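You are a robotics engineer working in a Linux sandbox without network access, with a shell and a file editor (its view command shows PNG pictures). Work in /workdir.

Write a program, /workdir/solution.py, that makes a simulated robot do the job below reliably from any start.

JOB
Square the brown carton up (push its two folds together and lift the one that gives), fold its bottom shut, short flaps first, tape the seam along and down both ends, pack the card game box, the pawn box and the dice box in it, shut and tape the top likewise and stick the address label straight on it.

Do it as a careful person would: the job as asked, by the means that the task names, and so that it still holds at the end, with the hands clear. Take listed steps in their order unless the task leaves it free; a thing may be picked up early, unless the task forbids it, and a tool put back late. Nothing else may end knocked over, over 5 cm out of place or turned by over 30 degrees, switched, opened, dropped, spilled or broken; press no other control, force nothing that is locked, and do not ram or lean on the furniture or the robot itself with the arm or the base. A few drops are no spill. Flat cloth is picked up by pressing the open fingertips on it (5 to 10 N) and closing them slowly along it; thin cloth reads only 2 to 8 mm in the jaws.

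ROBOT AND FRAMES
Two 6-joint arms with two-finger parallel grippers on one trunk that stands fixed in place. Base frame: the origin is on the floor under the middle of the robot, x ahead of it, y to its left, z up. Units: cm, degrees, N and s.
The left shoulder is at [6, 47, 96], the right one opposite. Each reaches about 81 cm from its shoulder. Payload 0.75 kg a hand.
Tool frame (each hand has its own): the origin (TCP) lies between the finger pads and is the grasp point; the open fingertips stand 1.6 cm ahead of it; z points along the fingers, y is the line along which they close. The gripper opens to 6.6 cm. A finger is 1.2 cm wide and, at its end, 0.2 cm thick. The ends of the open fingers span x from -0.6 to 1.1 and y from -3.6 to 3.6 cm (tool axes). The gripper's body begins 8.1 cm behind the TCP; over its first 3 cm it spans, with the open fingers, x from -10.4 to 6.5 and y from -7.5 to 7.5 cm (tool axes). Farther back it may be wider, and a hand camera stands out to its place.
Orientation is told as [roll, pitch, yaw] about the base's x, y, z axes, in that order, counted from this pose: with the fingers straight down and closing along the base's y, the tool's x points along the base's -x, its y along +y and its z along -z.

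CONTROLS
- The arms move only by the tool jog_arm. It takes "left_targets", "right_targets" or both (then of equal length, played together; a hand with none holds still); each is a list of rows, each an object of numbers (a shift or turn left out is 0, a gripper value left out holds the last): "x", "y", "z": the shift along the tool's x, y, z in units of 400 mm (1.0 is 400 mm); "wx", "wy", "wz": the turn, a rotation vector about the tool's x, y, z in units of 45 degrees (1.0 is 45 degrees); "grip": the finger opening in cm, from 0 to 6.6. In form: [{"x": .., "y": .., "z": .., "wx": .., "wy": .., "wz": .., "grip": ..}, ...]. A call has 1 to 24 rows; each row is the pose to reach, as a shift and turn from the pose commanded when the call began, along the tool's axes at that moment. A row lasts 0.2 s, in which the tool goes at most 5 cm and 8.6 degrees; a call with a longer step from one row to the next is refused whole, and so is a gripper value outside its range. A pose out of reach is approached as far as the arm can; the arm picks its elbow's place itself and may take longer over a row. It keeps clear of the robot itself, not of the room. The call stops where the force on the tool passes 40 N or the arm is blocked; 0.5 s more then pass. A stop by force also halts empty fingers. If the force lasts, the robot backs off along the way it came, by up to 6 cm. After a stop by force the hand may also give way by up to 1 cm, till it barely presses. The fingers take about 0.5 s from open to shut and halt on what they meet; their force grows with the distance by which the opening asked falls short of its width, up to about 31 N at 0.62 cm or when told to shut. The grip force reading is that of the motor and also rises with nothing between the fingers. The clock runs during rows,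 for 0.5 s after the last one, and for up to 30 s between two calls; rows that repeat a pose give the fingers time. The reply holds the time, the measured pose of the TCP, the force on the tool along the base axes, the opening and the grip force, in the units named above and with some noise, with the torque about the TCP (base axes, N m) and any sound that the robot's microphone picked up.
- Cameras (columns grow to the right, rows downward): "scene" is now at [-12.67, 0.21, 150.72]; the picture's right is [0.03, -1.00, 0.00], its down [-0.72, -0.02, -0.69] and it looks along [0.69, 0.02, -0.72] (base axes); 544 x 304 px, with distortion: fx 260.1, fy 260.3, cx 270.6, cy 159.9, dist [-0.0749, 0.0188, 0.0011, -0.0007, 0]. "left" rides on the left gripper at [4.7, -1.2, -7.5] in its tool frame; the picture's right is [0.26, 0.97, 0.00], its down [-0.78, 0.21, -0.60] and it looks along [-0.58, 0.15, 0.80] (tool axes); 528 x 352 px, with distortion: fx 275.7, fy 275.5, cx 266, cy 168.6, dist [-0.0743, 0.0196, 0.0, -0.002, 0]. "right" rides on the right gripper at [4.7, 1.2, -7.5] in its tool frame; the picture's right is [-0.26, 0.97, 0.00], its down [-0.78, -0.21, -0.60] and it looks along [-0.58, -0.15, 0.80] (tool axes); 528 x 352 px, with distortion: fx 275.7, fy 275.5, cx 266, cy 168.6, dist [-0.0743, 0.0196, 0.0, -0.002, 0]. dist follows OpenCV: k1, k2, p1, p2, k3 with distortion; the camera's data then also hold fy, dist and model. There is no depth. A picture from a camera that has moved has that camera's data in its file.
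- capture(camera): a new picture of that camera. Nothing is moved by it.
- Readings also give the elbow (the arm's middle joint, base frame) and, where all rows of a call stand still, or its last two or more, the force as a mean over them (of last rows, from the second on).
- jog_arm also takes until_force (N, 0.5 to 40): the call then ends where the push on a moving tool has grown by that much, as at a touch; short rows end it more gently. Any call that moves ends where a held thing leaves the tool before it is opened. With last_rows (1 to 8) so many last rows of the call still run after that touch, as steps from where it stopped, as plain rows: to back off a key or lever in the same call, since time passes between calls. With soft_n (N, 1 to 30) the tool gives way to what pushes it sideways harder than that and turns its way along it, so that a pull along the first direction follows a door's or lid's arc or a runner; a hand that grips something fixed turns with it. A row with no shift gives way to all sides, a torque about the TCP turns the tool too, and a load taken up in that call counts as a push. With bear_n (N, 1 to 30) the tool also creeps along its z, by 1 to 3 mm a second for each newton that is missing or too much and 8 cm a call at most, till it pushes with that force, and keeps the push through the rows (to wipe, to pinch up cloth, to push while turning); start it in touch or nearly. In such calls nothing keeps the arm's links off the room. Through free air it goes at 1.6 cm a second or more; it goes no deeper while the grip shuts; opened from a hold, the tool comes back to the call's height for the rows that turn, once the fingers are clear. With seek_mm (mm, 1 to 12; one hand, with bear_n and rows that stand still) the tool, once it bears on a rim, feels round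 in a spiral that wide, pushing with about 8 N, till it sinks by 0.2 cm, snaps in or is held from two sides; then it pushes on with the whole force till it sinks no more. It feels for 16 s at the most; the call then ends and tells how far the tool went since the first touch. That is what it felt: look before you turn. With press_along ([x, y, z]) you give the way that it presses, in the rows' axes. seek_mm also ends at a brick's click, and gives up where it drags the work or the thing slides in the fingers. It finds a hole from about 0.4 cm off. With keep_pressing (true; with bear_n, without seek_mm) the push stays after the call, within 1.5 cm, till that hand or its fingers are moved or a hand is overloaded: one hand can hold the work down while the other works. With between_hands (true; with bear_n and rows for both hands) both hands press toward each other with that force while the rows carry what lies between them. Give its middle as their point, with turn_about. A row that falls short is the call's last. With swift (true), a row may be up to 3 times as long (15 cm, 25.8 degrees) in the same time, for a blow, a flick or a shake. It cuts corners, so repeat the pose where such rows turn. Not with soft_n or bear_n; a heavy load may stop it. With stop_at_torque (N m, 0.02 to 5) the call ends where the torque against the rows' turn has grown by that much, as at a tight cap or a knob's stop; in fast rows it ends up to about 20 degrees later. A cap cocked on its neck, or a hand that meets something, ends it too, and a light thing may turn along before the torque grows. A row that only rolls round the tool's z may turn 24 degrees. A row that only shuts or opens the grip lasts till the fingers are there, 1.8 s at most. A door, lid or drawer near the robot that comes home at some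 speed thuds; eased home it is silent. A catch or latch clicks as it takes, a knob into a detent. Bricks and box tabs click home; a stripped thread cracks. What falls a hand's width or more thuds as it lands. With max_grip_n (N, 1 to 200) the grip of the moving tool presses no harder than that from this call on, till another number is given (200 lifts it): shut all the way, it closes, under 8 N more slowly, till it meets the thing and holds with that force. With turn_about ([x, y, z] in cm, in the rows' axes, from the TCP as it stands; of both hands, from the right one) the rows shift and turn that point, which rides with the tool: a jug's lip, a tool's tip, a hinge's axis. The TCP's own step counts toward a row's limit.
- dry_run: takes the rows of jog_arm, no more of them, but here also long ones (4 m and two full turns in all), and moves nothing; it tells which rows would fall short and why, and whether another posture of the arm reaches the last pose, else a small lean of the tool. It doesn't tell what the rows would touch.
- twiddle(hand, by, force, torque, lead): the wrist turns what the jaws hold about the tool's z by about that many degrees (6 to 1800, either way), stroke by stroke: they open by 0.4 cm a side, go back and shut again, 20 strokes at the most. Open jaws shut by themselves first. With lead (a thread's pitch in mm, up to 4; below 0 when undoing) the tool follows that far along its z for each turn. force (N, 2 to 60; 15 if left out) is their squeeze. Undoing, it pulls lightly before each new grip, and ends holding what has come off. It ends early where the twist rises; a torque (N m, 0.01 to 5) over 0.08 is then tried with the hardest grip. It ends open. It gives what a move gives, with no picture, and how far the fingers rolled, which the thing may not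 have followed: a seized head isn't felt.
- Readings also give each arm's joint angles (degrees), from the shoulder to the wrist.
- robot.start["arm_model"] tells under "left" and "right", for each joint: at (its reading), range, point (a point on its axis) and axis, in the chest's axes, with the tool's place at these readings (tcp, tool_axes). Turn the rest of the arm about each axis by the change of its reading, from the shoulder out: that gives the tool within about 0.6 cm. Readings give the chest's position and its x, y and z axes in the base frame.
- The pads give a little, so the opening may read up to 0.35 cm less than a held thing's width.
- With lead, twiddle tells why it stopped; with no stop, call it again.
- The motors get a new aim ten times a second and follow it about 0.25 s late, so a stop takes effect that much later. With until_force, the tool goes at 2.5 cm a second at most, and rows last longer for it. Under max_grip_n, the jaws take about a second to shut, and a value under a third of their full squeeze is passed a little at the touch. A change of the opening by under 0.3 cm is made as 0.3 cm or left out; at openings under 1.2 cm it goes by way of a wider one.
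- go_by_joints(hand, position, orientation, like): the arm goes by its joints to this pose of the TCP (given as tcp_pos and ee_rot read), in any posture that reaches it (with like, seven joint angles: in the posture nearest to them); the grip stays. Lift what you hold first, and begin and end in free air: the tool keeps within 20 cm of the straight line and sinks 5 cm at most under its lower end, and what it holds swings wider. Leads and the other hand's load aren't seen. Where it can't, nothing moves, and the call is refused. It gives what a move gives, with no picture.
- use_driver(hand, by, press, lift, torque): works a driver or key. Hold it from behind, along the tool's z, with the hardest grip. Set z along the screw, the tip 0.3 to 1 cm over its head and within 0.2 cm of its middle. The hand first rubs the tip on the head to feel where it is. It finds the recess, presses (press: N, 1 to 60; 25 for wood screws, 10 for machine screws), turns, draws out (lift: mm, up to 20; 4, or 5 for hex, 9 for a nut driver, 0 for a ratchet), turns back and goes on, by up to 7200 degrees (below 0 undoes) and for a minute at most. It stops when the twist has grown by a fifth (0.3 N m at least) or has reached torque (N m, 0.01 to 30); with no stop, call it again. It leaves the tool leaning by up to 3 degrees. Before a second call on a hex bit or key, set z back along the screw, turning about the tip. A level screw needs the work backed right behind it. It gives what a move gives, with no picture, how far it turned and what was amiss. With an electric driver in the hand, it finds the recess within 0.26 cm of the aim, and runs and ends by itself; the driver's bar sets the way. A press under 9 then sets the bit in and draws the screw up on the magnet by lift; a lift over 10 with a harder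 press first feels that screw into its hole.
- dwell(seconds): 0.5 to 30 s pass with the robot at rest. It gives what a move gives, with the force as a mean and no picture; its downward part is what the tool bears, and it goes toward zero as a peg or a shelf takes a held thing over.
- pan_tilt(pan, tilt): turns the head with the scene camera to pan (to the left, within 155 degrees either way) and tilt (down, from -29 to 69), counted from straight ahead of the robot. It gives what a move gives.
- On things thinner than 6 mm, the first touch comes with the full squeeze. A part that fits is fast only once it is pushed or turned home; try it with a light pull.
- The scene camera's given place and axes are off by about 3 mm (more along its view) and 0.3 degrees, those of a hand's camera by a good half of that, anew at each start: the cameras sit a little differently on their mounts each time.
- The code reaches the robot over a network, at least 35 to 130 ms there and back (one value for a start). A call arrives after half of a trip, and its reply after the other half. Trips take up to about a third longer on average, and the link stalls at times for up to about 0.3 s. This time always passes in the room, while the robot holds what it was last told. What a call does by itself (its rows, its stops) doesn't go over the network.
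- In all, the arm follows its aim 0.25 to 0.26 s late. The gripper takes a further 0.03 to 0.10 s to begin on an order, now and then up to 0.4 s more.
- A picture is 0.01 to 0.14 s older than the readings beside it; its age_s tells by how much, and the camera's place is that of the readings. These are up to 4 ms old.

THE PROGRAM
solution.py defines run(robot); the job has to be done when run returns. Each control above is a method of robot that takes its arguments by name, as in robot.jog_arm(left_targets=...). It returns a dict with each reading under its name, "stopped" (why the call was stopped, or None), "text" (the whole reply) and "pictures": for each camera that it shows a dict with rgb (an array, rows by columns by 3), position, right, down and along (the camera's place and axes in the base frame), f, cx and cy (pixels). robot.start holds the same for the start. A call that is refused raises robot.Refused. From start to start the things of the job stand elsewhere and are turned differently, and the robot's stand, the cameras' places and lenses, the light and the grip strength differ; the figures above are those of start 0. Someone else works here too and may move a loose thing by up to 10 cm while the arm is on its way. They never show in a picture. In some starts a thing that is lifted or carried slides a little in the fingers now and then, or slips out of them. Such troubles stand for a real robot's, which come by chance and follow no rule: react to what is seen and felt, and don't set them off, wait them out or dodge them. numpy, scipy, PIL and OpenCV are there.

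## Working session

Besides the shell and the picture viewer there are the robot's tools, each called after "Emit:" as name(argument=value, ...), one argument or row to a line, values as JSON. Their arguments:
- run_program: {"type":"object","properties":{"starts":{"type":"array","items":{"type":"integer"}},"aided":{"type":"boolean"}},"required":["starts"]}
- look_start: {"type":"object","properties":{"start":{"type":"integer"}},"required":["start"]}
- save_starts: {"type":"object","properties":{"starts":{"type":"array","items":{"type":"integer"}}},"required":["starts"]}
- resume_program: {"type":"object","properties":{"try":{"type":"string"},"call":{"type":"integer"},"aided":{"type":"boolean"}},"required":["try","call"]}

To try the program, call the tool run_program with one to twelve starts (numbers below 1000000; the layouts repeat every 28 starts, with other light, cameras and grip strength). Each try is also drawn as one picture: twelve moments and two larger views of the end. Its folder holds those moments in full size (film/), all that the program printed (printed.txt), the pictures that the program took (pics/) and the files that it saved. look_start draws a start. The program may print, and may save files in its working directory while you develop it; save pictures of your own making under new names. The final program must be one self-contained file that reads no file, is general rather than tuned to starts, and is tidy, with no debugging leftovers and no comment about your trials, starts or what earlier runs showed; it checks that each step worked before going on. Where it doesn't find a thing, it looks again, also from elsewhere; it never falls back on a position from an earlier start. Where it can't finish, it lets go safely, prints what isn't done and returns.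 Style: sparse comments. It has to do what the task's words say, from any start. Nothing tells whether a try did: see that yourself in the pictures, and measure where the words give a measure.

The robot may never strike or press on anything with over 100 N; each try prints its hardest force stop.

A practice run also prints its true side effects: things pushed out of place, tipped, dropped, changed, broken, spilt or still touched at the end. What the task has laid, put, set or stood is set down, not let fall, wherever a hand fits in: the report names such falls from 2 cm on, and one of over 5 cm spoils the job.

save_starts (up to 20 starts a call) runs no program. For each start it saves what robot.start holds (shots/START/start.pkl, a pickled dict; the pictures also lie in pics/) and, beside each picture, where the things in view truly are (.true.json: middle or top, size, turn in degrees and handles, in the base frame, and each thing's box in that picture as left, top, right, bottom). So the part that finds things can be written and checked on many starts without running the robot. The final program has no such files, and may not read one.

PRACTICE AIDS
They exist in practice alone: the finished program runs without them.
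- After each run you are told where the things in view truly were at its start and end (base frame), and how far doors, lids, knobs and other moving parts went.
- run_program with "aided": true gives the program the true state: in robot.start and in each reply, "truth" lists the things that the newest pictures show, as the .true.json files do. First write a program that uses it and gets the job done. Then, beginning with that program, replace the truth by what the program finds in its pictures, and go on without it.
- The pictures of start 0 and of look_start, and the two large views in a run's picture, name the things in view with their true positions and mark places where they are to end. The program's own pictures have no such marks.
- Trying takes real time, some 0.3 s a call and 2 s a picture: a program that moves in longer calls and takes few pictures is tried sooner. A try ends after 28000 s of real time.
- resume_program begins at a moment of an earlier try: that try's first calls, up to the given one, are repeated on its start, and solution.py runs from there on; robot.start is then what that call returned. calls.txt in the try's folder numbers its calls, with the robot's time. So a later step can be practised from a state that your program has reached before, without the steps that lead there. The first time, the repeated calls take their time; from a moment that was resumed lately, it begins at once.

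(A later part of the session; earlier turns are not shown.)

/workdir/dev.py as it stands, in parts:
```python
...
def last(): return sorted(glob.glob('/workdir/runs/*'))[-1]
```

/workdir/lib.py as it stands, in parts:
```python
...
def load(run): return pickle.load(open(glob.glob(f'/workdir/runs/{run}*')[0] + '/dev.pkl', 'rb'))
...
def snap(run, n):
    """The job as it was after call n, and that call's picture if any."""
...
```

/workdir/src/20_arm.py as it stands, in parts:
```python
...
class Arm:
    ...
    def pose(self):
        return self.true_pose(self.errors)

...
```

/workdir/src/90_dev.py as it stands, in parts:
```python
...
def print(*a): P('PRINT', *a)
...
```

```bash
cd /workdir && cat > tmp/t.py <<'E'
from lib import *
for run in ('068_start5', '068_start4', '068_start3', '067_start2'):
    d = load(run); last = {'left': 0, 'right': 0}
    for e in d['log']:
        if e['call'] != 'capture':
            j, _ = snap(run, e['n'])
            for a in j.arms:
                m = a.command.p - a.reading.p; big = np.linalg.norm(m) > 2.0 and not a.push.any()
                if big and not last[a.name]: print(run, e['n'], a.name, e['call'], e['fn'][-5:-1], e[a.name + '_tcp_pos'], e[a.name + '_ft_force'], 'cmd-read', np.round(m, 1), 'miss', np.round(a.pose.p - a.goal.p, 1), bool(e['stopped']))
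                last[a.name] = big
E
python3 tmp/t.py | sed 's/  */ /g'
```

```text
068_start5 34 left jog_arm ['set_up', 'insist', 'square_up', 'drive'] [44.87, -1.55, 78.6] [0.8, -1.1, -6.3] cmd-read [ 0.6 -0.7 3. ] miss [-0.2 0.3 -0.8] False
068_start5 67 left jog_arm ['close_end', 'insist', 'fold_short_flaps', 'drive'] [38.79, -8.98, 102.95] [-1.5, 0.6, -2.0] cmd-read [0.1 0.1 2.7] miss [-0.2 -0.1 -0.1] False
068_start5 104 left jog_arm ['insist', 'seal', 'fold_long_flaps', 'drive'] [45.52, -6.7, 101.22] [8.8, -8.9, 0.4] cmd-read [-0.1 0.2 3. ] miss [-0.3 -0.2 -0.3] False
068_start5 118 left jog_arm ['close_end', 'insist', 'let_go', 'drive'] [36.96, -5.67, 104.61] [4.0, -6.7, 0.3] cmd-read [0.2 0.8 2.5] miss [-0.2 -0.4 -0.5] False
068_start5 125 left jog_arm ['insist', 'seal', 'fold_long_flaps', 'drive'] [40.89, -11.2, 100.38] [7.3, -9.8, 1.1] cmd-read [-0.1 0.3 3.3] miss [-0.2 -0.4 -0.6] False
068_start5 129 left jog_arm ['insist', 'seal', 'fold_long_flaps', 'drive'] [40.18, -11.53, 99.38] [7.9, -9.4, 2.4] cmd-read [-0.4 -0.1 2.9] miss [ 0.5 0.4 -0.2] False
068_start5 147 right jog_arm ['seal', 'take_gun', 'move', 'drive'] [46.12, -55.49, 97.81] [1.1, -0.1, -6.5] cmd-read [ 0.2 -0.1 2.3] miss [ 0.1 -0.2 -0.3] False
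068_start5 150 right jog_arm ['seal', 'lay_tape', 'move', 'drive'] [50.85, -37.12, 109.97] [0.4, 0.2, -6.1] cmd-read [0. 0.2 2.7] miss [-0.1 0.1 -0.4] False
068_start5 152 right jog_arm ['hover', 'go', 'move', 'drive'] [56.73, -24.82, 108.05] [9.8, 2.0, -2.8] cmd-read [-0.4 0. 2.9] miss [-0.1 -0. -0.7] False
068_start5 159 right jog_arm ['lay_tape', 'go', 'move', 'drive'] [55.52, -23.79, 116.4] [2.1, 1.0, -7.1] cmd-read [-0.8 -0.1 3.3] miss [ 0.1 -0.1 0.1] False
068_start5 173 right jog_arm ['hover', 'go', 'move', 'drive'] [28.53, -8.53, 116.18] [1.0, 0.9, -7.7] cmd-read [-0.1 -0.3 2.4] miss [-0.1 -0.1 0.1] False
068_start5 176 right jog_arm ['hover', 'go', 'move', 'drive'] [15.36, -0.87, 104.18] [-2.3, 7.1, -5.5] cmd-read [ 0.2 -0. 2.1] miss [ 0.2 -0.1 -0. ] False
068_start5 183 right jog_arm ['lay_tape', 'go', 'move', 'drive'] [16.2, -1.5, 113.74] [-0.5, 0.9, -6.4] cmd-read [ 0.1 -0.1 2.5] miss [ 0.1 -0.2 0. ] False
068_start5 185 left jog_arm ['insist', 'seal', 'move', 'drive'] [43.82, -9.9, 98.84] [0.7, -1.8, -2.3] cmd-read [0.3 0.2 3.6] miss [-0.1 -0.1 -0.2] False
068_start5 216 left jog_arm ['insist', 'flip', 'carry', 'drive'] [39.06, -0.94, 84.18] [2.9, -5.2, -3.5] cmd-read [ 0.3 -0.2 2. ] miss [ 0. -0. -0.1] False
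068_start5 218 left go_by_joints ['views', 'park', 'reach', 'travel'] [38.54, 0.88, 100.05] [1.1, -1.9, -2.4] cmd-read [ 0. -0.1 2.3] miss [0. 0. 0.] False
068_start5 248 left jog_arm ['pack', 'relay', 'move', 'drive'] [33.83, -0.99, 85.82] [0.4, -0.7, -2.9] cmd-read [ 0.4 -0.5 2.8] miss [-0.4 -0.2 0.1] False
068_start5 257 right jog_arm ['pack', 'pick', 'settle', 'drive'] [33.4, -1.17, 81.59] [4.1, 6.9, -2.2] cmd-read [0.2 0.6 1.9] miss [-0.1 -0. 0.1] False
068_start5 261 right jog_arm ['pack', 'pick', 'move', 'drive'] [33.56, -1.14, 85.89] [0.1, 0.2, -3.3] cmd-read [0.1 0.8 2.8] miss [ 0. 0. -0.1] False
068_start5 290 left jog_arm ['relay', 'pick', 'move', 'drive'] [42.23, 9.42, 86.55] [1.0, -0.4, -3.0] cmd-read [ 0.4 -0.6 2.6] miss [0.1 0. 0.2] False
068_start5 295 left jog_arm ['pack', 'relay', 'move', 'drive'] [34.0, 1.74, 86.84] [0.6, -0.6, -2.6] cmd-read [ 0.2 -0.5 2.2] miss [-0.1 -0.3 0.5] False
068_start5 300 right jog_arm ['pack', 'pick', 'settle', 'drive'] [33.44, 2.18, 81.89] [3.1, 7.2, -2.1] cmd-read [0.1 0.4 2.5] miss [ 0. 0.1 -0.1] False
068_start5 305 right jog_arm ['pack', 'pick', 'move', 'drive'] [33.54, 2.12, 86.99] [1.1, 0.7, -3.8] cmd-read [0.2 0.5 2.6] miss [0.1 0. 0.5] False
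068_start5 337 left jog_arm ['pack', 'relay', 'move', 'drive'] [34.06, 2.04, 85.85] [1.2, -0.8, -1.9] cmd-read [ 0.4 -0.6 2.4] miss [-0.2 -0.3 0.2] False
068_start5 347 right jog_arm ['pack', 'pick', 'move', 'drive'] [34.13, 2.04, 86.33] [0.0, 1.1, -3.1] cmd-read [0.2 0.6 2.9] miss [0.3 0.1 0.3] False
068_start5 387 left jog_arm ['close_end', 'insist', 'fold_short_flaps', 'drive'] [38.87, -9.11, 95.56] [1.5, -1.6, -2.5] cmd-read [-0. -0.2 3.1] miss [-0. -0.2 0.3] False
068_start5 387 right jog_arm ['close_end', 'insist', 'fold_short_flaps', 'drive'] [46.49, -21.35, 95.52] [-0.1, 0.7, -2.8] cmd-read [0.3 0. 2. ] miss [-0.1 -0.2 0. ] False
068_start5 449 right jog_arm ['seal', 'take_gun', 'move', 'drive'] [46.29, -55.14, 98.15] [0.1, 0.4, -7.5] cmd-read [ 0.4 -0.3 2.1] miss [-0.1 0.3 -0.1] False
068_start5 453 right jog_arm ['hover', 'go', 'move', 'drive'] [60.37, -25.82, 100.27] [-7.4, -0.2, -4.9] cmd-read [0.3 0.1 2. ] miss [-0.1 0.1 -0.8] False
068_start5 460 right jog_arm ['lay_tape', 'go', 'move', 'drive'] [57.53, -24.0, 108.53] [9.3, 2.8, -1.6] cmd-read [-0.4 0. 2.9] miss [-0.1 -0.1 -0.1] False
068_start5 474 right jog_arm ['hover', 'go', 'move', 'drive'] [31.24, -7.86, 108.27] [0.3, 0.7, -7.7] cmd-read [ 0. -0. 2.7] miss [-0.1 -0.1 -0. ] False
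068_start5 477 right jog_arm ['hover', 'go', 'move', 'drive'] [18.44, 0.34, 96.35] [-0.7, 6.1, -6.6] cmd-read [0.1 0.1 2.4] miss [ 0.2 -0. -0.1] False
068_start5 483 right jog_arm ['lay_tape', 'go', 'move', 'drive'] [16.34, 1.18, 95.61] [-0.3, 0.3, -7.9] cmd-read [-0. 0.5 2.7] miss [-0.2 -0.2 0. ] False
068_start5 486 left jog_arm ['insist', 'seal', 'move', 'drive'] [46.58, -9.59, 91.25] [1.1, -1.3, -3.2] cmd-read [ 0.5 -0.1 3.8] miss [-0.1 -0. 0. ] False
068_start5 497 left jog_arm ['fold_long_flaps', 'reach', 'move', 'drive'] [41.17, -11.52, 93.66] [-5.0, 6.8, -1.0] cmd-read [ 0.3 -0.3 3.1] miss [-0.4 -0.1 -1.7] False
068_start5 521 right jog_arm ['seal', 'take_gun', 'move', 'drive'] [48.93, -59.5, 98.03] [0.7, -0.1, -6.9] cmd-read [ 0.2 -0.1 2.4] miss [ 0. -0.1 -0.2] False
068_start5 524 right jog_arm ['seal', 'lay_tape', 'move', 'drive'] [53.13, -37.48, 102.24] [6.9, 0.1, -4.1] cmd-read [-0.1 0.1 2.2] miss [ 0. 0.2 -0.4] False
068_start5 526 right jog_arm ['hover', 'go', 'move', 'drive'] [59.36, -25.49, 100.34] [9.7, 1.8, -4.0] cmd-read [-0. 0.2 3.2] miss [-0.1 0. -0.7] False
068_start5 533 right jog_arm ['lay_tape', 'go', 'move', 'drive'] [58.18, -24.31, 108.24] [9.7, 2.1, -2.3] cmd-read [-0.4 -0. 3. ] miss [-0. 0. -0.4] False
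068_start5 541 left jog_arm ['run', 'make_way', 'move', 'drive'] [47.21, -9.63, 87.65] [-7.4, 7.1, 2.0] cmd-read [ 0.5 -0.5 3. ] miss [-0.2 0.2 -1.6] False
068_start5 548 right jog_arm ['hover', 'go', 'move', 'drive'] [32.01, -7.83, 108.22] [0.7, 1.3, -7.7] cmd-read [ 0.1 -0. 2.7] miss [-0.2 0.1 0. ] False
068_start5 551 right jog_arm ['hover', 'go', 'move', 'drive'] [19.08, 0.28, 96.49] [-1.0, 6.8, -6.2] cmd-read [0.3 0.3 2.2] miss [-0.1 -0.1 0.1] False
068_start5 558 right jog_arm ['lay_tape', 'go', 'move', 'drive'] [16.76, 1.72, 95.78] [0.5, 1.3, -7.9] cmd-read [0.2 0.4 2.7] miss [-0.3 0. -0. ] False
068_start5 561 left jog_arm ['insist', 'seal', 'move', 'drive'] [47.46, -9.82, 89.4] [1.1, -1.2, -3.3] cmd-read [ 0.3 -0.3 5.7] miss [-0. 0. -1.8] False
068_start5 578 left jog_arm ['stick_label', 'peel_label', 'settle', 'drive'] [44.0, 12.36, 84.68] [0.6, 0.4, -4.2] cmd-read [ 0.4 -0.6 2.1] miss [0.2 0. 0.2] False
068_start5 582 left jog_arm ['stick_label', 'peel_label', 'move', 'drive'] [49.14, 12.59, 96.3] [0.9, -0.4, -3.4] cmd-read [0.3 0.1 2.3] miss [-0. -0.1 -0. ] False
068_start5 596 left jog_arm ['stick_label', 'lay_label', 'settle', 'drive'] [42.62, -11.92, 96.03] [1.1, -0.6, -3.0] cmd-read [ 0. -0.1 3.2] miss [-0.1 -0.4 0.5] False
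068_start5 604 left jog_arm ['stick_label', 'lay_label', 'move', 'drive'] [37.8, -8.58, 88.49] [2.4, -4.9, -3.5] cmd-read [-0.1 -0.3 2.6] miss [ 0.1 -0. -0. ] False
068_start5 608 right jog_arm ['stick_label', 'lay_label', 'move', 'drive'] [48.83, -14.49, 94.2] [0.1, 0.2, -3.0] cmd-read [0.3 0.1 2.6] miss [-0. 0.3 0.1] False
068_start5 616 right jog_arm ['stick_label', 'dab', 'move', 'drive'] [45.85, -12.86, 88.99] [7.4, 6.4, -0.1] cmd-read [0.3 0.3 2. ] miss [-0. 0.1 0.1] False
068_start5 618 right jog_arm ['stick_label', 'dab', 'move', 'drive'] [44.57, -11.9, 88.95] [7.8, 5.8, 0.4] cmd-read [0.2 0.2 2. ] miss [0.1 0.2 0.1] False
068_start5 624 right jog_arm ['stick_label', 'dab', 'move', 'drive'] [41.9, -10.24, 89.16] [0.2, -0.1, -3.0] cmd-read [0.3 0.5 2.3] miss [0.1 0.2 0.3] False
068_start5 638 right jog_arm ['insist', 'stick_label', 'move', 'drive'] [50.13, -15.51, 94.6] [0.9, -0.4, -2.9] cmd-read [0.3 0.2 2.3] miss [ 0.2 -0.1 0.5] False
068_start4 34 left jog_arm ['set_up', 'insist', 'square_up', 'drive'] [40.99, 0.55, 79.78] [3.9, -4.2, -3.4] cmd-read [ 0.5 -0.2 2.1] miss [-0.1 -0.1 -0.1] False
068_start4 67 left jog_arm ['close_end', 'insist', 'fold_short_flaps', 'drive'] [38.69, -8.19, 103.76] [1.5, -1.4, -1.9] cmd-read [-0. 0.2 3.1] miss [-0.1 -0. 0. ] False
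068_start4 67 right jog_arm ['close_end', 'insist', 'fold_short_flaps', 'drive'] [46.61, -21.19, 103.74] [-0.4, 0.2, -2.9] cmd-read [-0.1 0. 2. ] miss [ 0.1 -0.1 -0.2] False
068_start4 103 left jog_arm ['insist', 'seal', 'fold_long_flaps', 'drive'] [45.37, -5.34, 102.26] [5.2, -4.4, 1.0] cmd-read [0. 0. 2.2] miss [-0.3 -0.1 -0.6] False
068_start4 128 right jog_arm ['seal', 'take_gun', 'move', 'drive'] [47.08, -40.83, 97.91] [2.1, 0.8, -7.3] cmd-read [0.2 0.2 2.4] miss [ 0.1 0.2 -0.3] False
068_start4 133 right jog_arm ['hover', 'go', 'move', 'drive'] [58.77, -23.99, 108.71] [10.7, 2.4, -2.4] cmd-read [-0.6 -0.1 3.1] miss [ 0.1 0.2 -0.6] False
068_start4 140 right jog_arm ['lay_tape', 'go', 'move', 'drive'] [57.24, -23.15, 116.93] [3.2, 0.7, -5.8] cmd-read [-1.1 -0.1 3.5] miss [ 0. -0.1 0.2] False
068_start4 155 right jog_arm ['hover', 'go', 'move', 'drive'] [30.69, -7.65, 115.85] [2.2, 1.6, -6.1] cmd-read [-0.2 -0.4 2.6] miss [-0.2 -0.1 0.2] False
068_start4 158 right jog_arm ['hover', 'go', 'move', 'drive'] [18.67, -0.51, 103.34] [-1.0, 6.3, -5.1] cmd-read [ 0.1 -0.1 2.3] miss [ 0.3 -0.2 -0. ] False
068_start4 166 right jog_arm ['hover', 'go', 'move', 'drive'] [19.25, -1.88, 102.86] [-0.4, 4.9, -6.8] cmd-read [-0.1 -0. 2.2] miss [-0.1 0. 0.3] False
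068_start4 169 right jog_arm ['stick', 'land', 'settle', 'drive'] [19.64, -1.98, 102.78] [-2.0, 1.0, -7.5] cmd-read [0.2 0.2 2.5] miss [-0. 0.1 0.3] False
068_start4 174 right jog_arm ['lay_tape', 'go', 'move', 'drive'] [16.97, -0.44, 101.92] [0.2, 1.9, -7.0] cmd-read [ 0.1 -0. 2.5] miss [-0.3 0.2 -0. ] False
068_start4 178 left jog_arm ['insist', 'seal', 'move', 'drive'] [46.61, -7.95, 100.15] [1.7, -1.1, -2.6] cmd-read [0.1 0.2 3.8] miss [ 0. 0. -0.4] False
068_start4 214 left go_by_joints ['views', 'park', 'reach', 'travel'] [38.71, 2.37, 100.74] [2.6, -1.4, -1.6] cmd-read [-0. -0. 2.] miss [0. 0. 0.] False
068_start4 241 left go_by_joints ['relay', 'reach', 'travel', 'jump'] [49.85, -1.25, 106.0] [3.6, -5.1, -3.6] cmd-read [-0.2 0.4 2.7] miss [0. 0. 0.] False
068_start4 250 left jog_arm ['pack', 'relay', 'move', 'drive'] [33.87, 3.58, 86.98] [1.3, -0.8, -3.4] cmd-read [ 0.4 -0.4 2.3] miss [ 0.1 -0.1 -0.1] False
068_start4 257 right jog_arm ['pack', 'pick', 'settle', 'drive'] [33.8, 1.83, 81.23] [1.2, 2.5, -1.8] cmd-read [0.4 0.6 2.5] miss [ 0.1 -0.1 -0. ] False
068_start4 261 right jog_arm ['pack', 'pick', 'move', 'drive'] [33.99, 2.12, 86.09] [-0.1, 2.1, -5.0] cmd-read [0.1 0.6 2.7] miss [0.3 0.1 0.3] False
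068_start4 295 left jog_arm ['pack', 'relay', 'move', 'drive'] [33.15, 2.63, 86.84] [0.9, -0.6, -3.3] cmd-read [ 0.4 -0.5 2.3] miss [-0.2 -0.2 0.3] False
068_start4 303 right jog_arm ['pack', 'pick', 'move', 'drive'] [33.2, 2.14, 86.8] [1.9, 4.2, -2.3] cmd-read [0.4 0.7 2.4] miss [-0.1 0.1 0.5] False
068_start4 332 left jog_arm ['pack', 'relay', 'move', 'drive'] [33.38, 2.61, 85.87] [-0.7, -1.3, -3.3] cmd-read [ 0.4 -0.5 2.3] miss [-0. -0.2 -0. ] False
068_start4 338 right jog_arm ['pack', 'pick', 'settle', 'drive'] [33.7, 2.12, 81.34] [3.5, 6.0, -2.1] cmd-read [0.2 0.5 2.3] miss [-0. -0.1 -0. ] False
068_start4 342 right jog_arm ['pack', 'pick', 'move', 'drive'] [33.48, 2.46, 86.11] [1.0, 2.0, -3.5] cmd-read [0.4 0.6 2.6] miss [-0.2 0.2 0.3] False
068_start4 383 left jog_arm ['close_end', 'insist', 'fold_short_flaps', 'drive'] [38.58, -7.83, 95.9] [1.5, -1.2, -3.5] cmd-read [ 0. -0.3 3.1] miss [ 0.1 -0.1 0. ] False
068_start4 383 right jog_arm ['close_end', 'insist', 'fold_short_flaps', 'drive'] [46.41, -20.71, 96.57] [0.9, 0.5, -1.5] cmd-read [0.2 0. 2. ] miss [ 0.1 -0.2 0.2] False
068_start4 393 right jog_arm ['insist', 'crease', 'move', 'drive'] [48.23, -21.8, 97.48] [1.8, -0.1, -2.5] cmd-read [0.3 0.1 2.1] miss [-0.1 0.1 0.3] False
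068_start4 402 right jog_arm ['insist', 'crease', 'move', 'drive'] [38.69, -5.95, 97.46] [0.4, 1.5, -2.7] cmd-read [0.1 0.2 2.3] miss [-0.1 0. 0.3] False
068_start4 441 right jog_arm ['seal', 'take_gun', 'move', 'drive'] [47.78, -40.98, 98.24] [1.0, -0.3, -6.8] cmd-read [0.3 0.2 2.4] miss [-0.1 -0.1 -0.1] False
068_start4 446 right jog_arm ['hover', 'go', 'move', 'drive'] [58.28, -24.93, 101.41] [9.0, 2.5, -3.2] cmd-read [-0.1 0.2 3.1] miss [-0.2 -0.1 -0.3] False
068_start4 452 right jog_arm ['lay_tape', 'go', 'move', 'drive'] [56.92, -23.83, 108.61] [6.2, 1.3, -4.7] cmd-read [-0.5 0.1 3.2] miss [-0. -0.2 -0.5] False
068_start4 466 right jog_arm ['hover', 'go', 'move', 'drive'] [30.84, -8.61, 107.73] [1.0, 0.5, -6.7] cmd-read [-0.1 -0. 2.6] miss [-0. 0. 0.1] False
068_start4 469 right jog_arm ['hover', 'go', 'move', 'drive'] [18.65, -1.41, 95.76] [-1.4, 5.1, -6.0] cmd-read [0.2 0.2 2.2] miss [ 0.1 -0.1 -0.1] False
068_start4 475 right jog_arm ['lay_tape', 'go', 'move', 'drive'] [16.65, -0.12, 95.03] [-1.0, 1.1, -8.2] cmd-read [-0.1 0.3 2.5] miss [-0. 0. 0.] False
068_start4 478 left jog_arm ['insist', 'seal', 'move', 'drive'] [46.71, -8.49, 92.5] [2.7, -1.3, -3.4] cmd-read [ 0.3 -0.2 3.5] miss [ 0.2 0.1 -0.1] False
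068_start4 520 left jog_arm ['stick_label', 'lay_label', 'move', 'drive'] [37.37, -5.87, 88.25] [1.9, -5.2, -3.5] cmd-read [ 0. -0.4 2.5] miss [ 0.1 -0. -0.1] False
068_start4 524 right jog_arm ['stick_label', 'lay_label', 'move', 'drive'] [47.52, -14.14, 94.58] [1.7, 0.5, -2.1] cmd-read [0.2 0.2 2.5] miss [-0. 0.2 0.4] False
068_start4 528 right jog_arm ['stick_label', 'dab', 'move', 'drive'] [47.25, -13.91, 89.32] [8.0, 6.1, -0.8] cmd-read [0.2 0.1 2. ] miss [-0.1 0.3 0.3] False
068_start4 530 right jog_arm ['stick_label', 'dab', 'move', 'drive'] [45.93, -13.33, 89.3] [7.0, 5.7, -1.0] cmd-read [0.1 0.3 2. ] miss [0. 0.1 0.3] False
068_start4 540 right jog_arm ['stick_label', 'dab', 'move', 'drive'] [40.39, -10.01, 89.41] [1.0, 1.0, -2.1] cmd-read [0.3 0.4 2.2] miss [-0. 0.2 0.4] False
068_start4 554 right jog_arm ['insist', 'stick_label', 'move', 'drive'] [48.9, -14.94, 94.75] [1.6, 2.2, -2.6] cmd-read [0.1 0.1 2.4] miss [0.2 0. 0.5] False
068_start3 34 left jog_arm ['set_up', 'insist', 'square_up', 'drive'] [40.89, -5.11, 79.1] [2.5, -6.2, -4.9] cmd-read [ 0.5 -0.5 2.5] miss [ 0. 0.1 -0.1] False
068_start3 67 left jog_arm ['close_end', 'insist', 'fold_short_flaps', 'drive'] [36.82, -7.42, 103.11] [0.6, -0.8, -2.6] cmd-read [-0.1 0. 3.1] miss [-0.2 -0.1 -0.1] False
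068_start3 102 left jog_arm ['insist', 'seal', 'fold_long_flaps', 'drive'] [45.22, -5.31, 101.85] [5.6, -6.0, 1.8] cmd-read [-0.3 -0. 2.1] miss [-0. -0.1 -0.2] False
068_start3 125 right jog_arm ['seal', 'take_gun', 'move', 'drive'] [53.24, -52.76, 97.84] [2.8, 0.1, -6.6] cmd-read [ 0.2 -0. 2.7] miss [ 0.1 -0.1 -0.2] False
068_start3 128 right jog_arm ['seal', 'lay_tape', 'move', 'drive'] [52.36, -35.33, 109.22] [8.2, -0.9, -3.2] cmd-read [-0.3 0.3 2.2] miss [-0. 0. -0.5] False
068_start3 130 right jog_arm ['hover', 'go', 'move', 'drive'] [58.32, -23.21, 107.27] [11.1, 1.9, -1.7] cmd-read [-0.4 0.1 3.1] miss [-0. -0.1 -0.7] False
068_start3 137 right jog_arm ['lay_tape', 'go', 'move', 'drive'] [57.29, -22.19, 115.23] [2.0, -0.1, -6.5] cmd-read [-0.9 -0.1 3.5] miss [ 0.1 -0.1 -0.2] False
068_start3 153 right jog_arm ['hover', 'go', 'move', 'drive'] [30.95, -7.33, 115.38] [-0.1, 0.8, -7.1] cmd-read [ 0. -0.4 2.6] miss [-0.3 0.1 0.1] False
068_start3 156 right jog_arm ['hover', 'go', 'move', 'drive'] [18.01, 0.45, 104.59] [-1.2, 6.4, -5.1] cmd-read [ 0.2 -0.1 2.3] miss [-0. -0. -0.2] False
068_start3 163 right jog_arm ['lay_tape', 'go', 'move', 'drive'] [16.52, 1.24, 103.33] [0.3, 1.5, -8.0] cmd-read [0.2 0. 2.7] miss [-0.3 0.1 -0.3] False
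068_start3 166 left jog_arm ['insist', 'seal', 'move', 'drive'] [46.04, -7.4, 99.61] [0.9, -1.0, -2.7] cmd-read [-0.1 -0. 3.5] miss [ 0.2 0.2 -0.1] False
068_start3 203 left jog_arm ['insist', 'flip', 'carry', 'drive'] [39.57, -0.43, 84.49] [3.5, -4.0, -3.4] cmd-read [ 0.3 -0.2 2. ] miss [ 0. 0. -0.1] False
068_start3 205 left go_by_joints ['views', 'park', 'reach', 'travel'] [38.91, 1.25, 100.43] [2.0, -1.2, -2.6] cmd-read [ 0.1 -0. 2.2] miss [0. 0. 0.] False
068_start3 225 right jog_arm ['pack', 'pick', 'settle', 'drive'] [32.31, 2.86, 81.01] [1.1, 1.6, -2.5] cmd-read [0.5 0.8 2.7] miss [0.1 0.2 0.1] False
068_start3 230 right jog_arm ['pack', 'pick', 'move', 'drive'] [32.34, 2.64, 85.37] [0.4, 1.1, -3.9] cmd-read [0.5 0.6 2.8] miss [ 0.1 -0. -0. ] False
068_start3 254 left jog_arm ['relay', 'pick', 'settle', 'drive'] [50.71, 2.81, 81.89] [7.9, -6.8, -2.6] cmd-read [ 0.3 -0.6 2.7] miss [-0. -0. 0.] False
068_start3 258 left jog_arm ['relay', 'pick', 'move', 'drive'] [50.74, 2.68, 86.59] [0.5, -1.3, -2.9] cmd-read [ 0.4 -0.4 3.2] miss [ 0. -0.1 0.2] False
068_start3 263 left jog_arm ['pack', 'relay', 'move', 'drive'] [33.31, 3.37, 86.52] [-0.3, -0.2, -2.7] cmd-read [ 0.5 -0.5 2.1] miss [-0.1 -0.2 0.2] False
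068_start3 271 right jog_arm ['pack', 'pick', 'settle', 'drive'] [33.62, 1.95, 81.38] [3.2, 7.0, -1.9] cmd-read [0.4 0.5 2.2] miss [ 0.1 -0. 0.1] False
068_start3 275 right jog_arm ['pack', 'pick', 'move', 'drive'] [33.78, 2.11, 86.01] [0.7, 0.9, -3.2] cmd-read [0.5 0.5 2.7] miss [0.2 0.1 0.2] False
068_start3 306 left jog_arm ['pack', 'relay', 'move', 'drive'] [33.16, 3.04, 85.98] [0.5, -1.0, -2.8] cmd-read [ 0.4 -0.5 2.3] miss [-0.1 -0.3 0.2] False
068_start3 314 right jog_arm ['pack', 'pick', 'settle', 'drive'] [33.6, 2.08, 80.83] [4.2, 6.9, -1.6] cmd-read [0.4 0.5 2.3] miss [ 0.2 -0.1 -0. ] False
068_start3 319 right jog_arm ['pack', 'pick', 'move', 'drive'] [33.55, 2.29, 85.58] [0.9, 0.9, -3.6] cmd-read [0.5 0.6 2.7] miss [0.1 0.1 0.2] False
068_start3 360 left jog_arm ['close_end', 'insist', 'fold_short_flaps', 'drive'] [38.4, -7.25, 95.64] [0.9, -0.9, -2.0] cmd-read [ 0.1 -0.2 3.1] miss [ 0. -0.1 0.2] False
068_start3 360 right jog_arm ['close_end', 'insist', 'fold_short_flaps', 'drive'] [45.83, -20.46, 95.27] [0.6, 0.9, -2.1] cmd-read [0.3 0.1 2.1] miss [ 0.1 -0.1 0.2] False
068_start3 370 right jog_arm ['insist', 'crease', 'move', 'drive'] [47.92, -21.19, 97.02] [1.0, 0.4, -3.1] cmd-read [0.2 0. 2.1] miss [-0.1 0.4 0.3] False
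068_start3 379 right jog_arm ['insist', 'crease', 'move', 'drive'] [38.48, -4.81, 97.14] [0.4, 0.3, -2.2] cmd-read [0. 0.2 2.3] miss [-0.1 0.2 0.3] False
068_start3 418 right jog_arm ['seal', 'take_gun', 'move', 'drive'] [53.4, -52.83, 98.01] [0.9, -0.5, -7.4] cmd-read [ 0.2 -0.1 2.7] miss [0.1 0. 0. ] False
068_start3 421 right jog_arm ['seal', 'lay_tape', 'move', 'drive'] [52.33, -35.25, 101.85] [6.7, -0.1, -4.5] cmd-read [-0. 0.2 2.1] miss [-0.1 0.1 -0.1] False
068_start3 423 right jog_arm ['hover', 'go', 'move', 'drive'] [58.08, -23.09, 99.93] [9.9, 2.0, -4.2] cmd-read [-0.1 0.2 3.1] miss [-0.1 -0. -0.2] False
068_start3 430 right jog_arm ['lay_tape', 'go', 'move', 'drive'] [56.9, -22.14, 107.2] [9.9, 2.9, -2.2] cmd-read [-0.3 0. 2.9] miss [-0.1 -0. -0.4] False
068_start3 433 right jog_arm ['run', 'land', 'settle', 'drive'] [50.12, -18.26, 107.04] [-1.1, -0.1, -6.6] cmd-read [ 0. -0.1 2.7] miss [ 0.1 -0. -0. ] False
068_start3 445 right jog_arm ['hover', 'go', 'move', 'drive'] [31.08, -7.65, 107.53] [0.6, 1.0, -6.6] cmd-read [-0. 0. 2.6] miss [-0.1 0. -0.2] False
068_start3 448 right jog_arm ['hover', 'go', 'move', 'drive'] [17.81, 0.16, 96.81] [-0.9, 6.1, -6.3] cmd-read [0.1 0.2 2.2] miss [ 0.1 -0.2 -0.3] False
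068_start3 455 right jog_arm ['lay_tape', 'go', 'move', 'drive'] [16.24, 1.17, 95.92] [0.6, 1.3, -6.8] cmd-read [-0. 0.3 2.6] miss [-0.1 0. -0.2] False
068_start3 459 left jog_arm ['insist', 'seal', 'move', 'drive'] [45.88, -7.68, 91.98] [0.6, 0.0, -3.7] cmd-read [ 0.3 -0.3 3.6] miss [0.1 0.1 0. ] False
068_start3 479 left jog_arm ['stick_label', 'peel_label', 'move', 'drive'] [52.92, 16.41, 95.69] [1.9, -1.4, -2.5] cmd-read [ 0.4 -0. 2.4] miss [-0. -0. 0.] False
068_start3 492 left jog_arm ['stick_label', 'lay_label', 'settle', 'drive'] [41.93, -8.83, 94.98] [2.5, -4.9, -2.1] cmd-read [-0.1 -0.1 2.9] miss [-0. 0. -0.2] False
068_start3 501 left jog_arm ['stick_label', 'lay_label', 'move', 'drive'] [37.08, -5.74, 88.33] [2.9, -6.2, -3.3] cmd-read [-0. -0.3 2.3] miss [0. 0. 0.1] False
068_start3 505 right jog_arm ['stick_label', 'lay_label', 'move', 'drive'] [48.04, -13.66, 93.89] [0.7, 0.7, -2.2] cmd-read [0.2 0.1 2.5] miss [0. 0.1 0.1] False
068_start3 509 right jog_arm ['stick_label', 'dab', 'move', 'drive'] [47.72, -13.66, 88.69] [7.6, 6.8, 0.2] cmd-read [0.3 0.3 2. ] miss [ 0. -0. 0.1] False
068_start3 511 right jog_arm ['stick_label', 'dab', 'move', 'drive'] [46.48, -12.82, 88.64] [3.7, 3.5, -0.7] cmd-read [0.1 0.2 2. ] miss [0.1 0. 0.1] False
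068_start3 513 right jog_arm ['stick_label', 'dab', 'move', 'drive'] [45.07, -12.09, 88.61] [6.4, 6.4, -0.7] cmd-read [0.2 0.3 2. ] miss [ 0. -0. 0.] False
068_start3 515 right jog_arm ['stick_label', 'dab', 'move', 'drive'] [43.73, -11.22, 88.61] [7.3, 6.2, 0.7] cmd-read [0.2 0.2 2. ] miss [0.1 0. 0. ] False
068_start3 521 right jog_arm ['stick_label', 'dab', 'move', 'drive'] [41.16, -9.6, 88.74] [0.8, 1.5, -2.6] cmd-read [0.3 0.5 2.3] miss [0.2 0.1 0.2] False
068_start3 535 right jog_arm ['insist', 'stick_label', 'move', 'drive'] [49.37, -14.46, 93.99] [0.8, 0.2, -2.7] cmd-read [0.2 0. 2.5] miss [ 0.3 -0. 0.2] False
067_start2 34 left jog_arm ['work', 'insist', 'square_up', 'drive'] [46.9, 2.11, 79.56] [4.2, -4.3, -3.3] cmd-read [ 0.5 -0.5 2.3] miss [ 0.1 0.3 -0.1] False
067_start2 40 right jog_arm ['insist', 'square_up', 'move', 'drive'] [52.55, -22.62, 98.08] [0.7, 1.0, -2.9] cmd-read [ 0.2 -0.2 2.4] miss [-0. 0.1 -0.1] False
067_start2 67 left jog_arm ['close_end', 'insist', 'fold_short_flaps', 'drive'] [40.48, -9.09, 104.57] [-1.0, 1.3, -1.4] cmd-read [-0. 0.2 2.5] miss [-0.1 0. 0.8] False
067_start2 104 left jog_arm ['insist', 'seal', 'fold_long_flaps', 'drive'] [46.8, -6.28, 102.36] [9.4, -9.1, 1.1] cmd-read [-0.1 0.2 3. ] miss [-0.3 -0.2 -0.3] False
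067_start2 122 right jog_arm ['seal', 'take_gun', 'settle', 'drive'] [56.72, -39.25, 83.12] [3.2, 1.0, -3.3] cmd-read [0.5 0. 2.1] miss [-0.2 -0.1 -0.2] False
067_start2 128 right jog_arm ['seal', 'take_gun', 'move', 'drive'] [55.55, -38.7, 98.18] [2.8, 1.0, -6.9] cmd-read [0.3 0.3 3.1] miss [-0.1 0. -0.2] False
067_start2 131 right jog_arm ['seal', 'lay_tape', 'move', 'drive'] [54.38, -36.85, 111.4] [7.5, -1.1, -2.5] cmd-read [-0.3 0.3 2.2] miss [-0.2 -0. -0.2] False
067_start2 133 right jog_arm ['hover', 'go', 'move', 'drive'] [60.41, -24.75, 109.26] [12.2, 1.9, -1.0] cmd-read [-0.5 0.1 3.2] miss [-0. -0.1 -0.5] False
067_start2 140 right jog_arm ['lay_tape', 'go', 'move', 'drive'] [58.81, -23.46, 116.91] [2.9, 0.6, -7.1] cmd-read [-1. -0.1 3.5] miss [-0. -0. -0.2] False
067_start2 156 right jog_arm ['hover', 'go', 'move', 'drive'] [31.96, -7.79, 116.15] [0.7, 1.3, -7.3] cmd-read [ 0.1 -0.4 2.6] miss [-0.4 0. 0.2] False
067_start2 159 right jog_arm ['hover', 'go', 'move', 'drive'] [19.85, -0.76, 103.32] [-0.6, 6.6, -5.0] cmd-read [ 0.3 -0.1 2.3] miss [ 0. -0. -0.] False
067_start2 166 right jog_arm ['lay_tape', 'go', 'move', 'drive'] [18.5, 0.1, 102.21] [-0.5, 1.0, -7.4] cmd-read [-0.1 0. 2.6] miss [ 0. 0. -0.1] False
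067_start2 177 right jog_arm ['seal', 'return_gun', 'move', 'drive'] [57.16, -39.02, 88.16] [1.0, -0.4, -3.0] cmd-read [0.4 0.1 2.3] miss [0.2 0.1 0.3] False
067_start2 206 right jog_arm ['insist', 'flip', 'carry', 'drive'] [50.02, -34.33, 90.5] [0.2, -0.4, -3.0] cmd-read [ 0.6 -0.1 1.9] miss [-0.2 -0.1 -0.2] False
067_start2 207 left go_by_joints ['views', 'park', 'reach', 'travel'] [39.71, 2.35, 100.72] [1.6, -1.4, -2.8] cmd-read [0.1 0. 2.2] miss [0. 0. 0.] False
067_start2 235 left jog_arm ['pack', 'relay', 'move', 'drive'] [36.2, 4.86, 85.86] [1.4, 0.0, -3.6] cmd-read [ 0.5 -0.6 2.4] miss [-0.2 -0.1 -0.1] False
067_start2 245 right jog_arm ['pack', 'pick', 'move', 'drive'] [36.53, 4.66, 85.72] [0.7, 1.5, -4.0] cmd-read [0.4 0.8 3.3] miss [ 0.2 -0. -0.2] False
067_start2 257 right jog_arm ['insist', 'pack', 'move', 'drive'] [49.02, -18.87, 79.7] [5.0, 2.7, -3.4] cmd-read [0.6 0.3 1.9] miss [-0.3 0.2 -0. ] False
067_start2 277 left jog_arm ['work', 'insist', 'let_go', 'drive'] [44.86, 19.83, 88.39] [1.3, -0.1, -2.7] cmd-read [ 0.5 -0.5 2. ] miss [-0.1 0.3 -0. ] False
067_start2 295 left jog_arm ['pack', 'relay', 'move', 'drive'] [36.36, 4.89, 86.49] [0.2, -0.9, -1.8] cmd-read [ 0.5 -0.6 2.4] miss [-0.1 -0.1 -0. ] False
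067_start2 323 right jog_arm ['pack', 'pick', 'settle', 'drive'] [36.52, 4.97, 81.69] [2.5, 4.6, -2.4] cmd-read [0.4 0.5 2.8] miss [ 0.1 -0.1 -0.2] False
067_start2 327 right jog_arm ['pack', 'pick', 'move', 'drive'] [36.41, 5.03, 86.66] [0.1, 0.6, -3.8] cmd-read [0.4 0.6 3.2] miss [ 0.1 -0.1 0.2] False
067_start2 359 left jog_arm ['pack', 'relay', 'move', 'drive'] [36.81, 4.81, 85.84] [0.6, -0.7, -1.9] cmd-read [ 0.5 -0.3 2.7] miss [ 0.4 -0.1 -0. ] False
067_start2 365 right jog_arm ['pack', 'pick', 'settle', 'drive'] [36.8, 4.7, 81.52] [4.4, 10.0, -2.2] cmd-read [0.5 0.5 2.6] miss [ 0.1 -0.2 0. ] False
067_start2 369 right jog_arm ['pack', 'pick', 'move', 'drive'] [36.72, 4.88, 86.23] [-0.1, 0.6, -3.8] cmd-read [0.1 0.7 3. ] miss [ 0.1 -0. 0.2] False
067_start2 382 right jog_arm ['insist', 'pack', 'move', 'drive'] [43.93, -18.74, 99.83] [1.2, -0.1, -2.5] cmd-read [-0. 0.1 2.1] miss [ 0.2 -0.2 -0.1] False
067_start2 410 left jog_arm ['close_end', 'insist', 'fold_short_flaps', 'drive'] [40.77, -8.75, 96.26] [1.2, -0.8, -3.0] cmd-read [0.3 0.1 3.5] miss [0.4 0.1 0.3] False
067_start2 410 right jog_arm ['close_end', 'insist', 'fold_short_flaps', 'drive'] [48.31, -21.21, 96.7] [0.6, 0.9, -3.0] cmd-read [ 0.3 -0.1 2.1] miss [-0. 0. 0.] False
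067_start2 430 right jog_arm ['insist', 'crease', 'move', 'drive'] [40.47, -6.29, 97.48] [0.9, 0.4, -3.6] cmd-read [-0.1 0.1 2.3] miss [0.1 0.2 0.1] False
067_start2 469 right jog_arm ['seal', 'take_gun', 'move', 'drive'] [55.93, -38.62, 98.44] [1.7, 0.8, -7.5] cmd-read [0. 0.3 3.1] miss [ 0.1 -0. -0.1] False
067_start2 472 right jog_arm ['seal', 'lay_tape', 'move', 'drive'] [55.02, -36.37, 103.67] [8.1, -0.9, -3.9] cmd-read [-0.2 0. 2.4] miss [ 0. 0.3 -0.2] False
067_start2 474 right jog_arm ['hover', 'go', 'move', 'drive'] [60.6, -24.2, 101.87] [11.4, 2.4, -3.4] cmd-read [-0.2 0.1 3.2] miss [-0.1 0.2 -0.3] False
067_start2 481 right jog_arm ['lay_tape', 'go', 'move', 'drive'] [59.08, -23.26, 109.47] [10.8, 1.6, -1.9] cmd-read [-0.5 0. 3.1] miss [-0. -0.1 -0.1] False
067_start2 496 right jog_arm ['hover', 'go', 'move', 'drive'] [32.14, -8.0, 108.31] [1.1, 0.4, -7.4] cmd-read [ 0.1 -0.2 2.7] miss [-0.3 0.3 -0. ] False
067_start2 499 right jog_arm ['hover', 'go', 'move', 'drive'] [19.7, -1.3, 95.35] [-1.4, 6.5, -7.1] cmd-read [0.2 0.2 2.5] miss [-0. -0.1 -0.6] False
067_start2 506 right jog_arm ['lay_tape', 'go', 'move', 'drive'] [18.16, -0.39, 95.02] [0.0, 1.3, -7.1] cmd-read [-0.1 0.4 2.5] miss [ 0.1 -0.1 0. ] False
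067_start2 509 left jog_arm ['insist', 'seal', 'move', 'drive'] [47.88, -8.36, 92.29] [1.1, -2.5, -3.6] cmd-read [0.9 0. 4. ] miss [-0.1 0.2 -0.1] False
067_start2 517 right jog_arm ['seal', 'return_gun', 'move', 'drive'] [57.2, -38.84, 88.46] [1.2, -0.6, -3.3] cmd-read [ 0.5 -0. 2.3] miss [0.1 0.2 0.4] False
067_start2 543 left jog_arm ['insist', 'stick_label', 'settle', 'drive'] [43.33, -9.66, 95.81] [0.1, -0.4, -2.7] cmd-read [-0.2 -0.2 3.1] miss [ 0.2 -0.1 0.6] False
067_start2 551 left jog_arm ['insist', 'stick_label', 'move', 'drive'] [38.07, -6.7, 88.18] [2.6, -6.8, -3.0] cmd-read [-0. -0.2 2.5] miss [-0.1 0.1 -0.4] False
067_start2 555 right jog_arm ['insist', 'stick_label', 'move', 'drive'] [49.08, -13.94, 89.58] [0.9, 1.6, -3.3] cmd-read [0.5 0.2 2.6] miss [-0.2 0.2 0.2] False
067_start2 560 right jog_arm ['insist', 'stick_label', 'move', 'drive'] [41.48, -9.9, 89.68] [0.6, 0.5, -2.1] cmd-read [0.4 0.3 2.3] miss [-0.1 0.1 0.4] False
067_start2 565 right jog_arm ['insist', 'stick_label', 'move', 'drive'] [41.52, -9.83, 89.54] [1.1, 0.3, -3.7] cmd-read [0.4 0.2 2.4] miss [-0.1 0.2 0.2] False
067_start2 570 right jog_arm ['insist', 'stick_label', 'move', 'drive'] [41.6, -9.88, 94.73] [0.1, 0.5, -2.9] cmd-read [0. 0.1 2.2] miss [0. 0.2 0.4] False
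```

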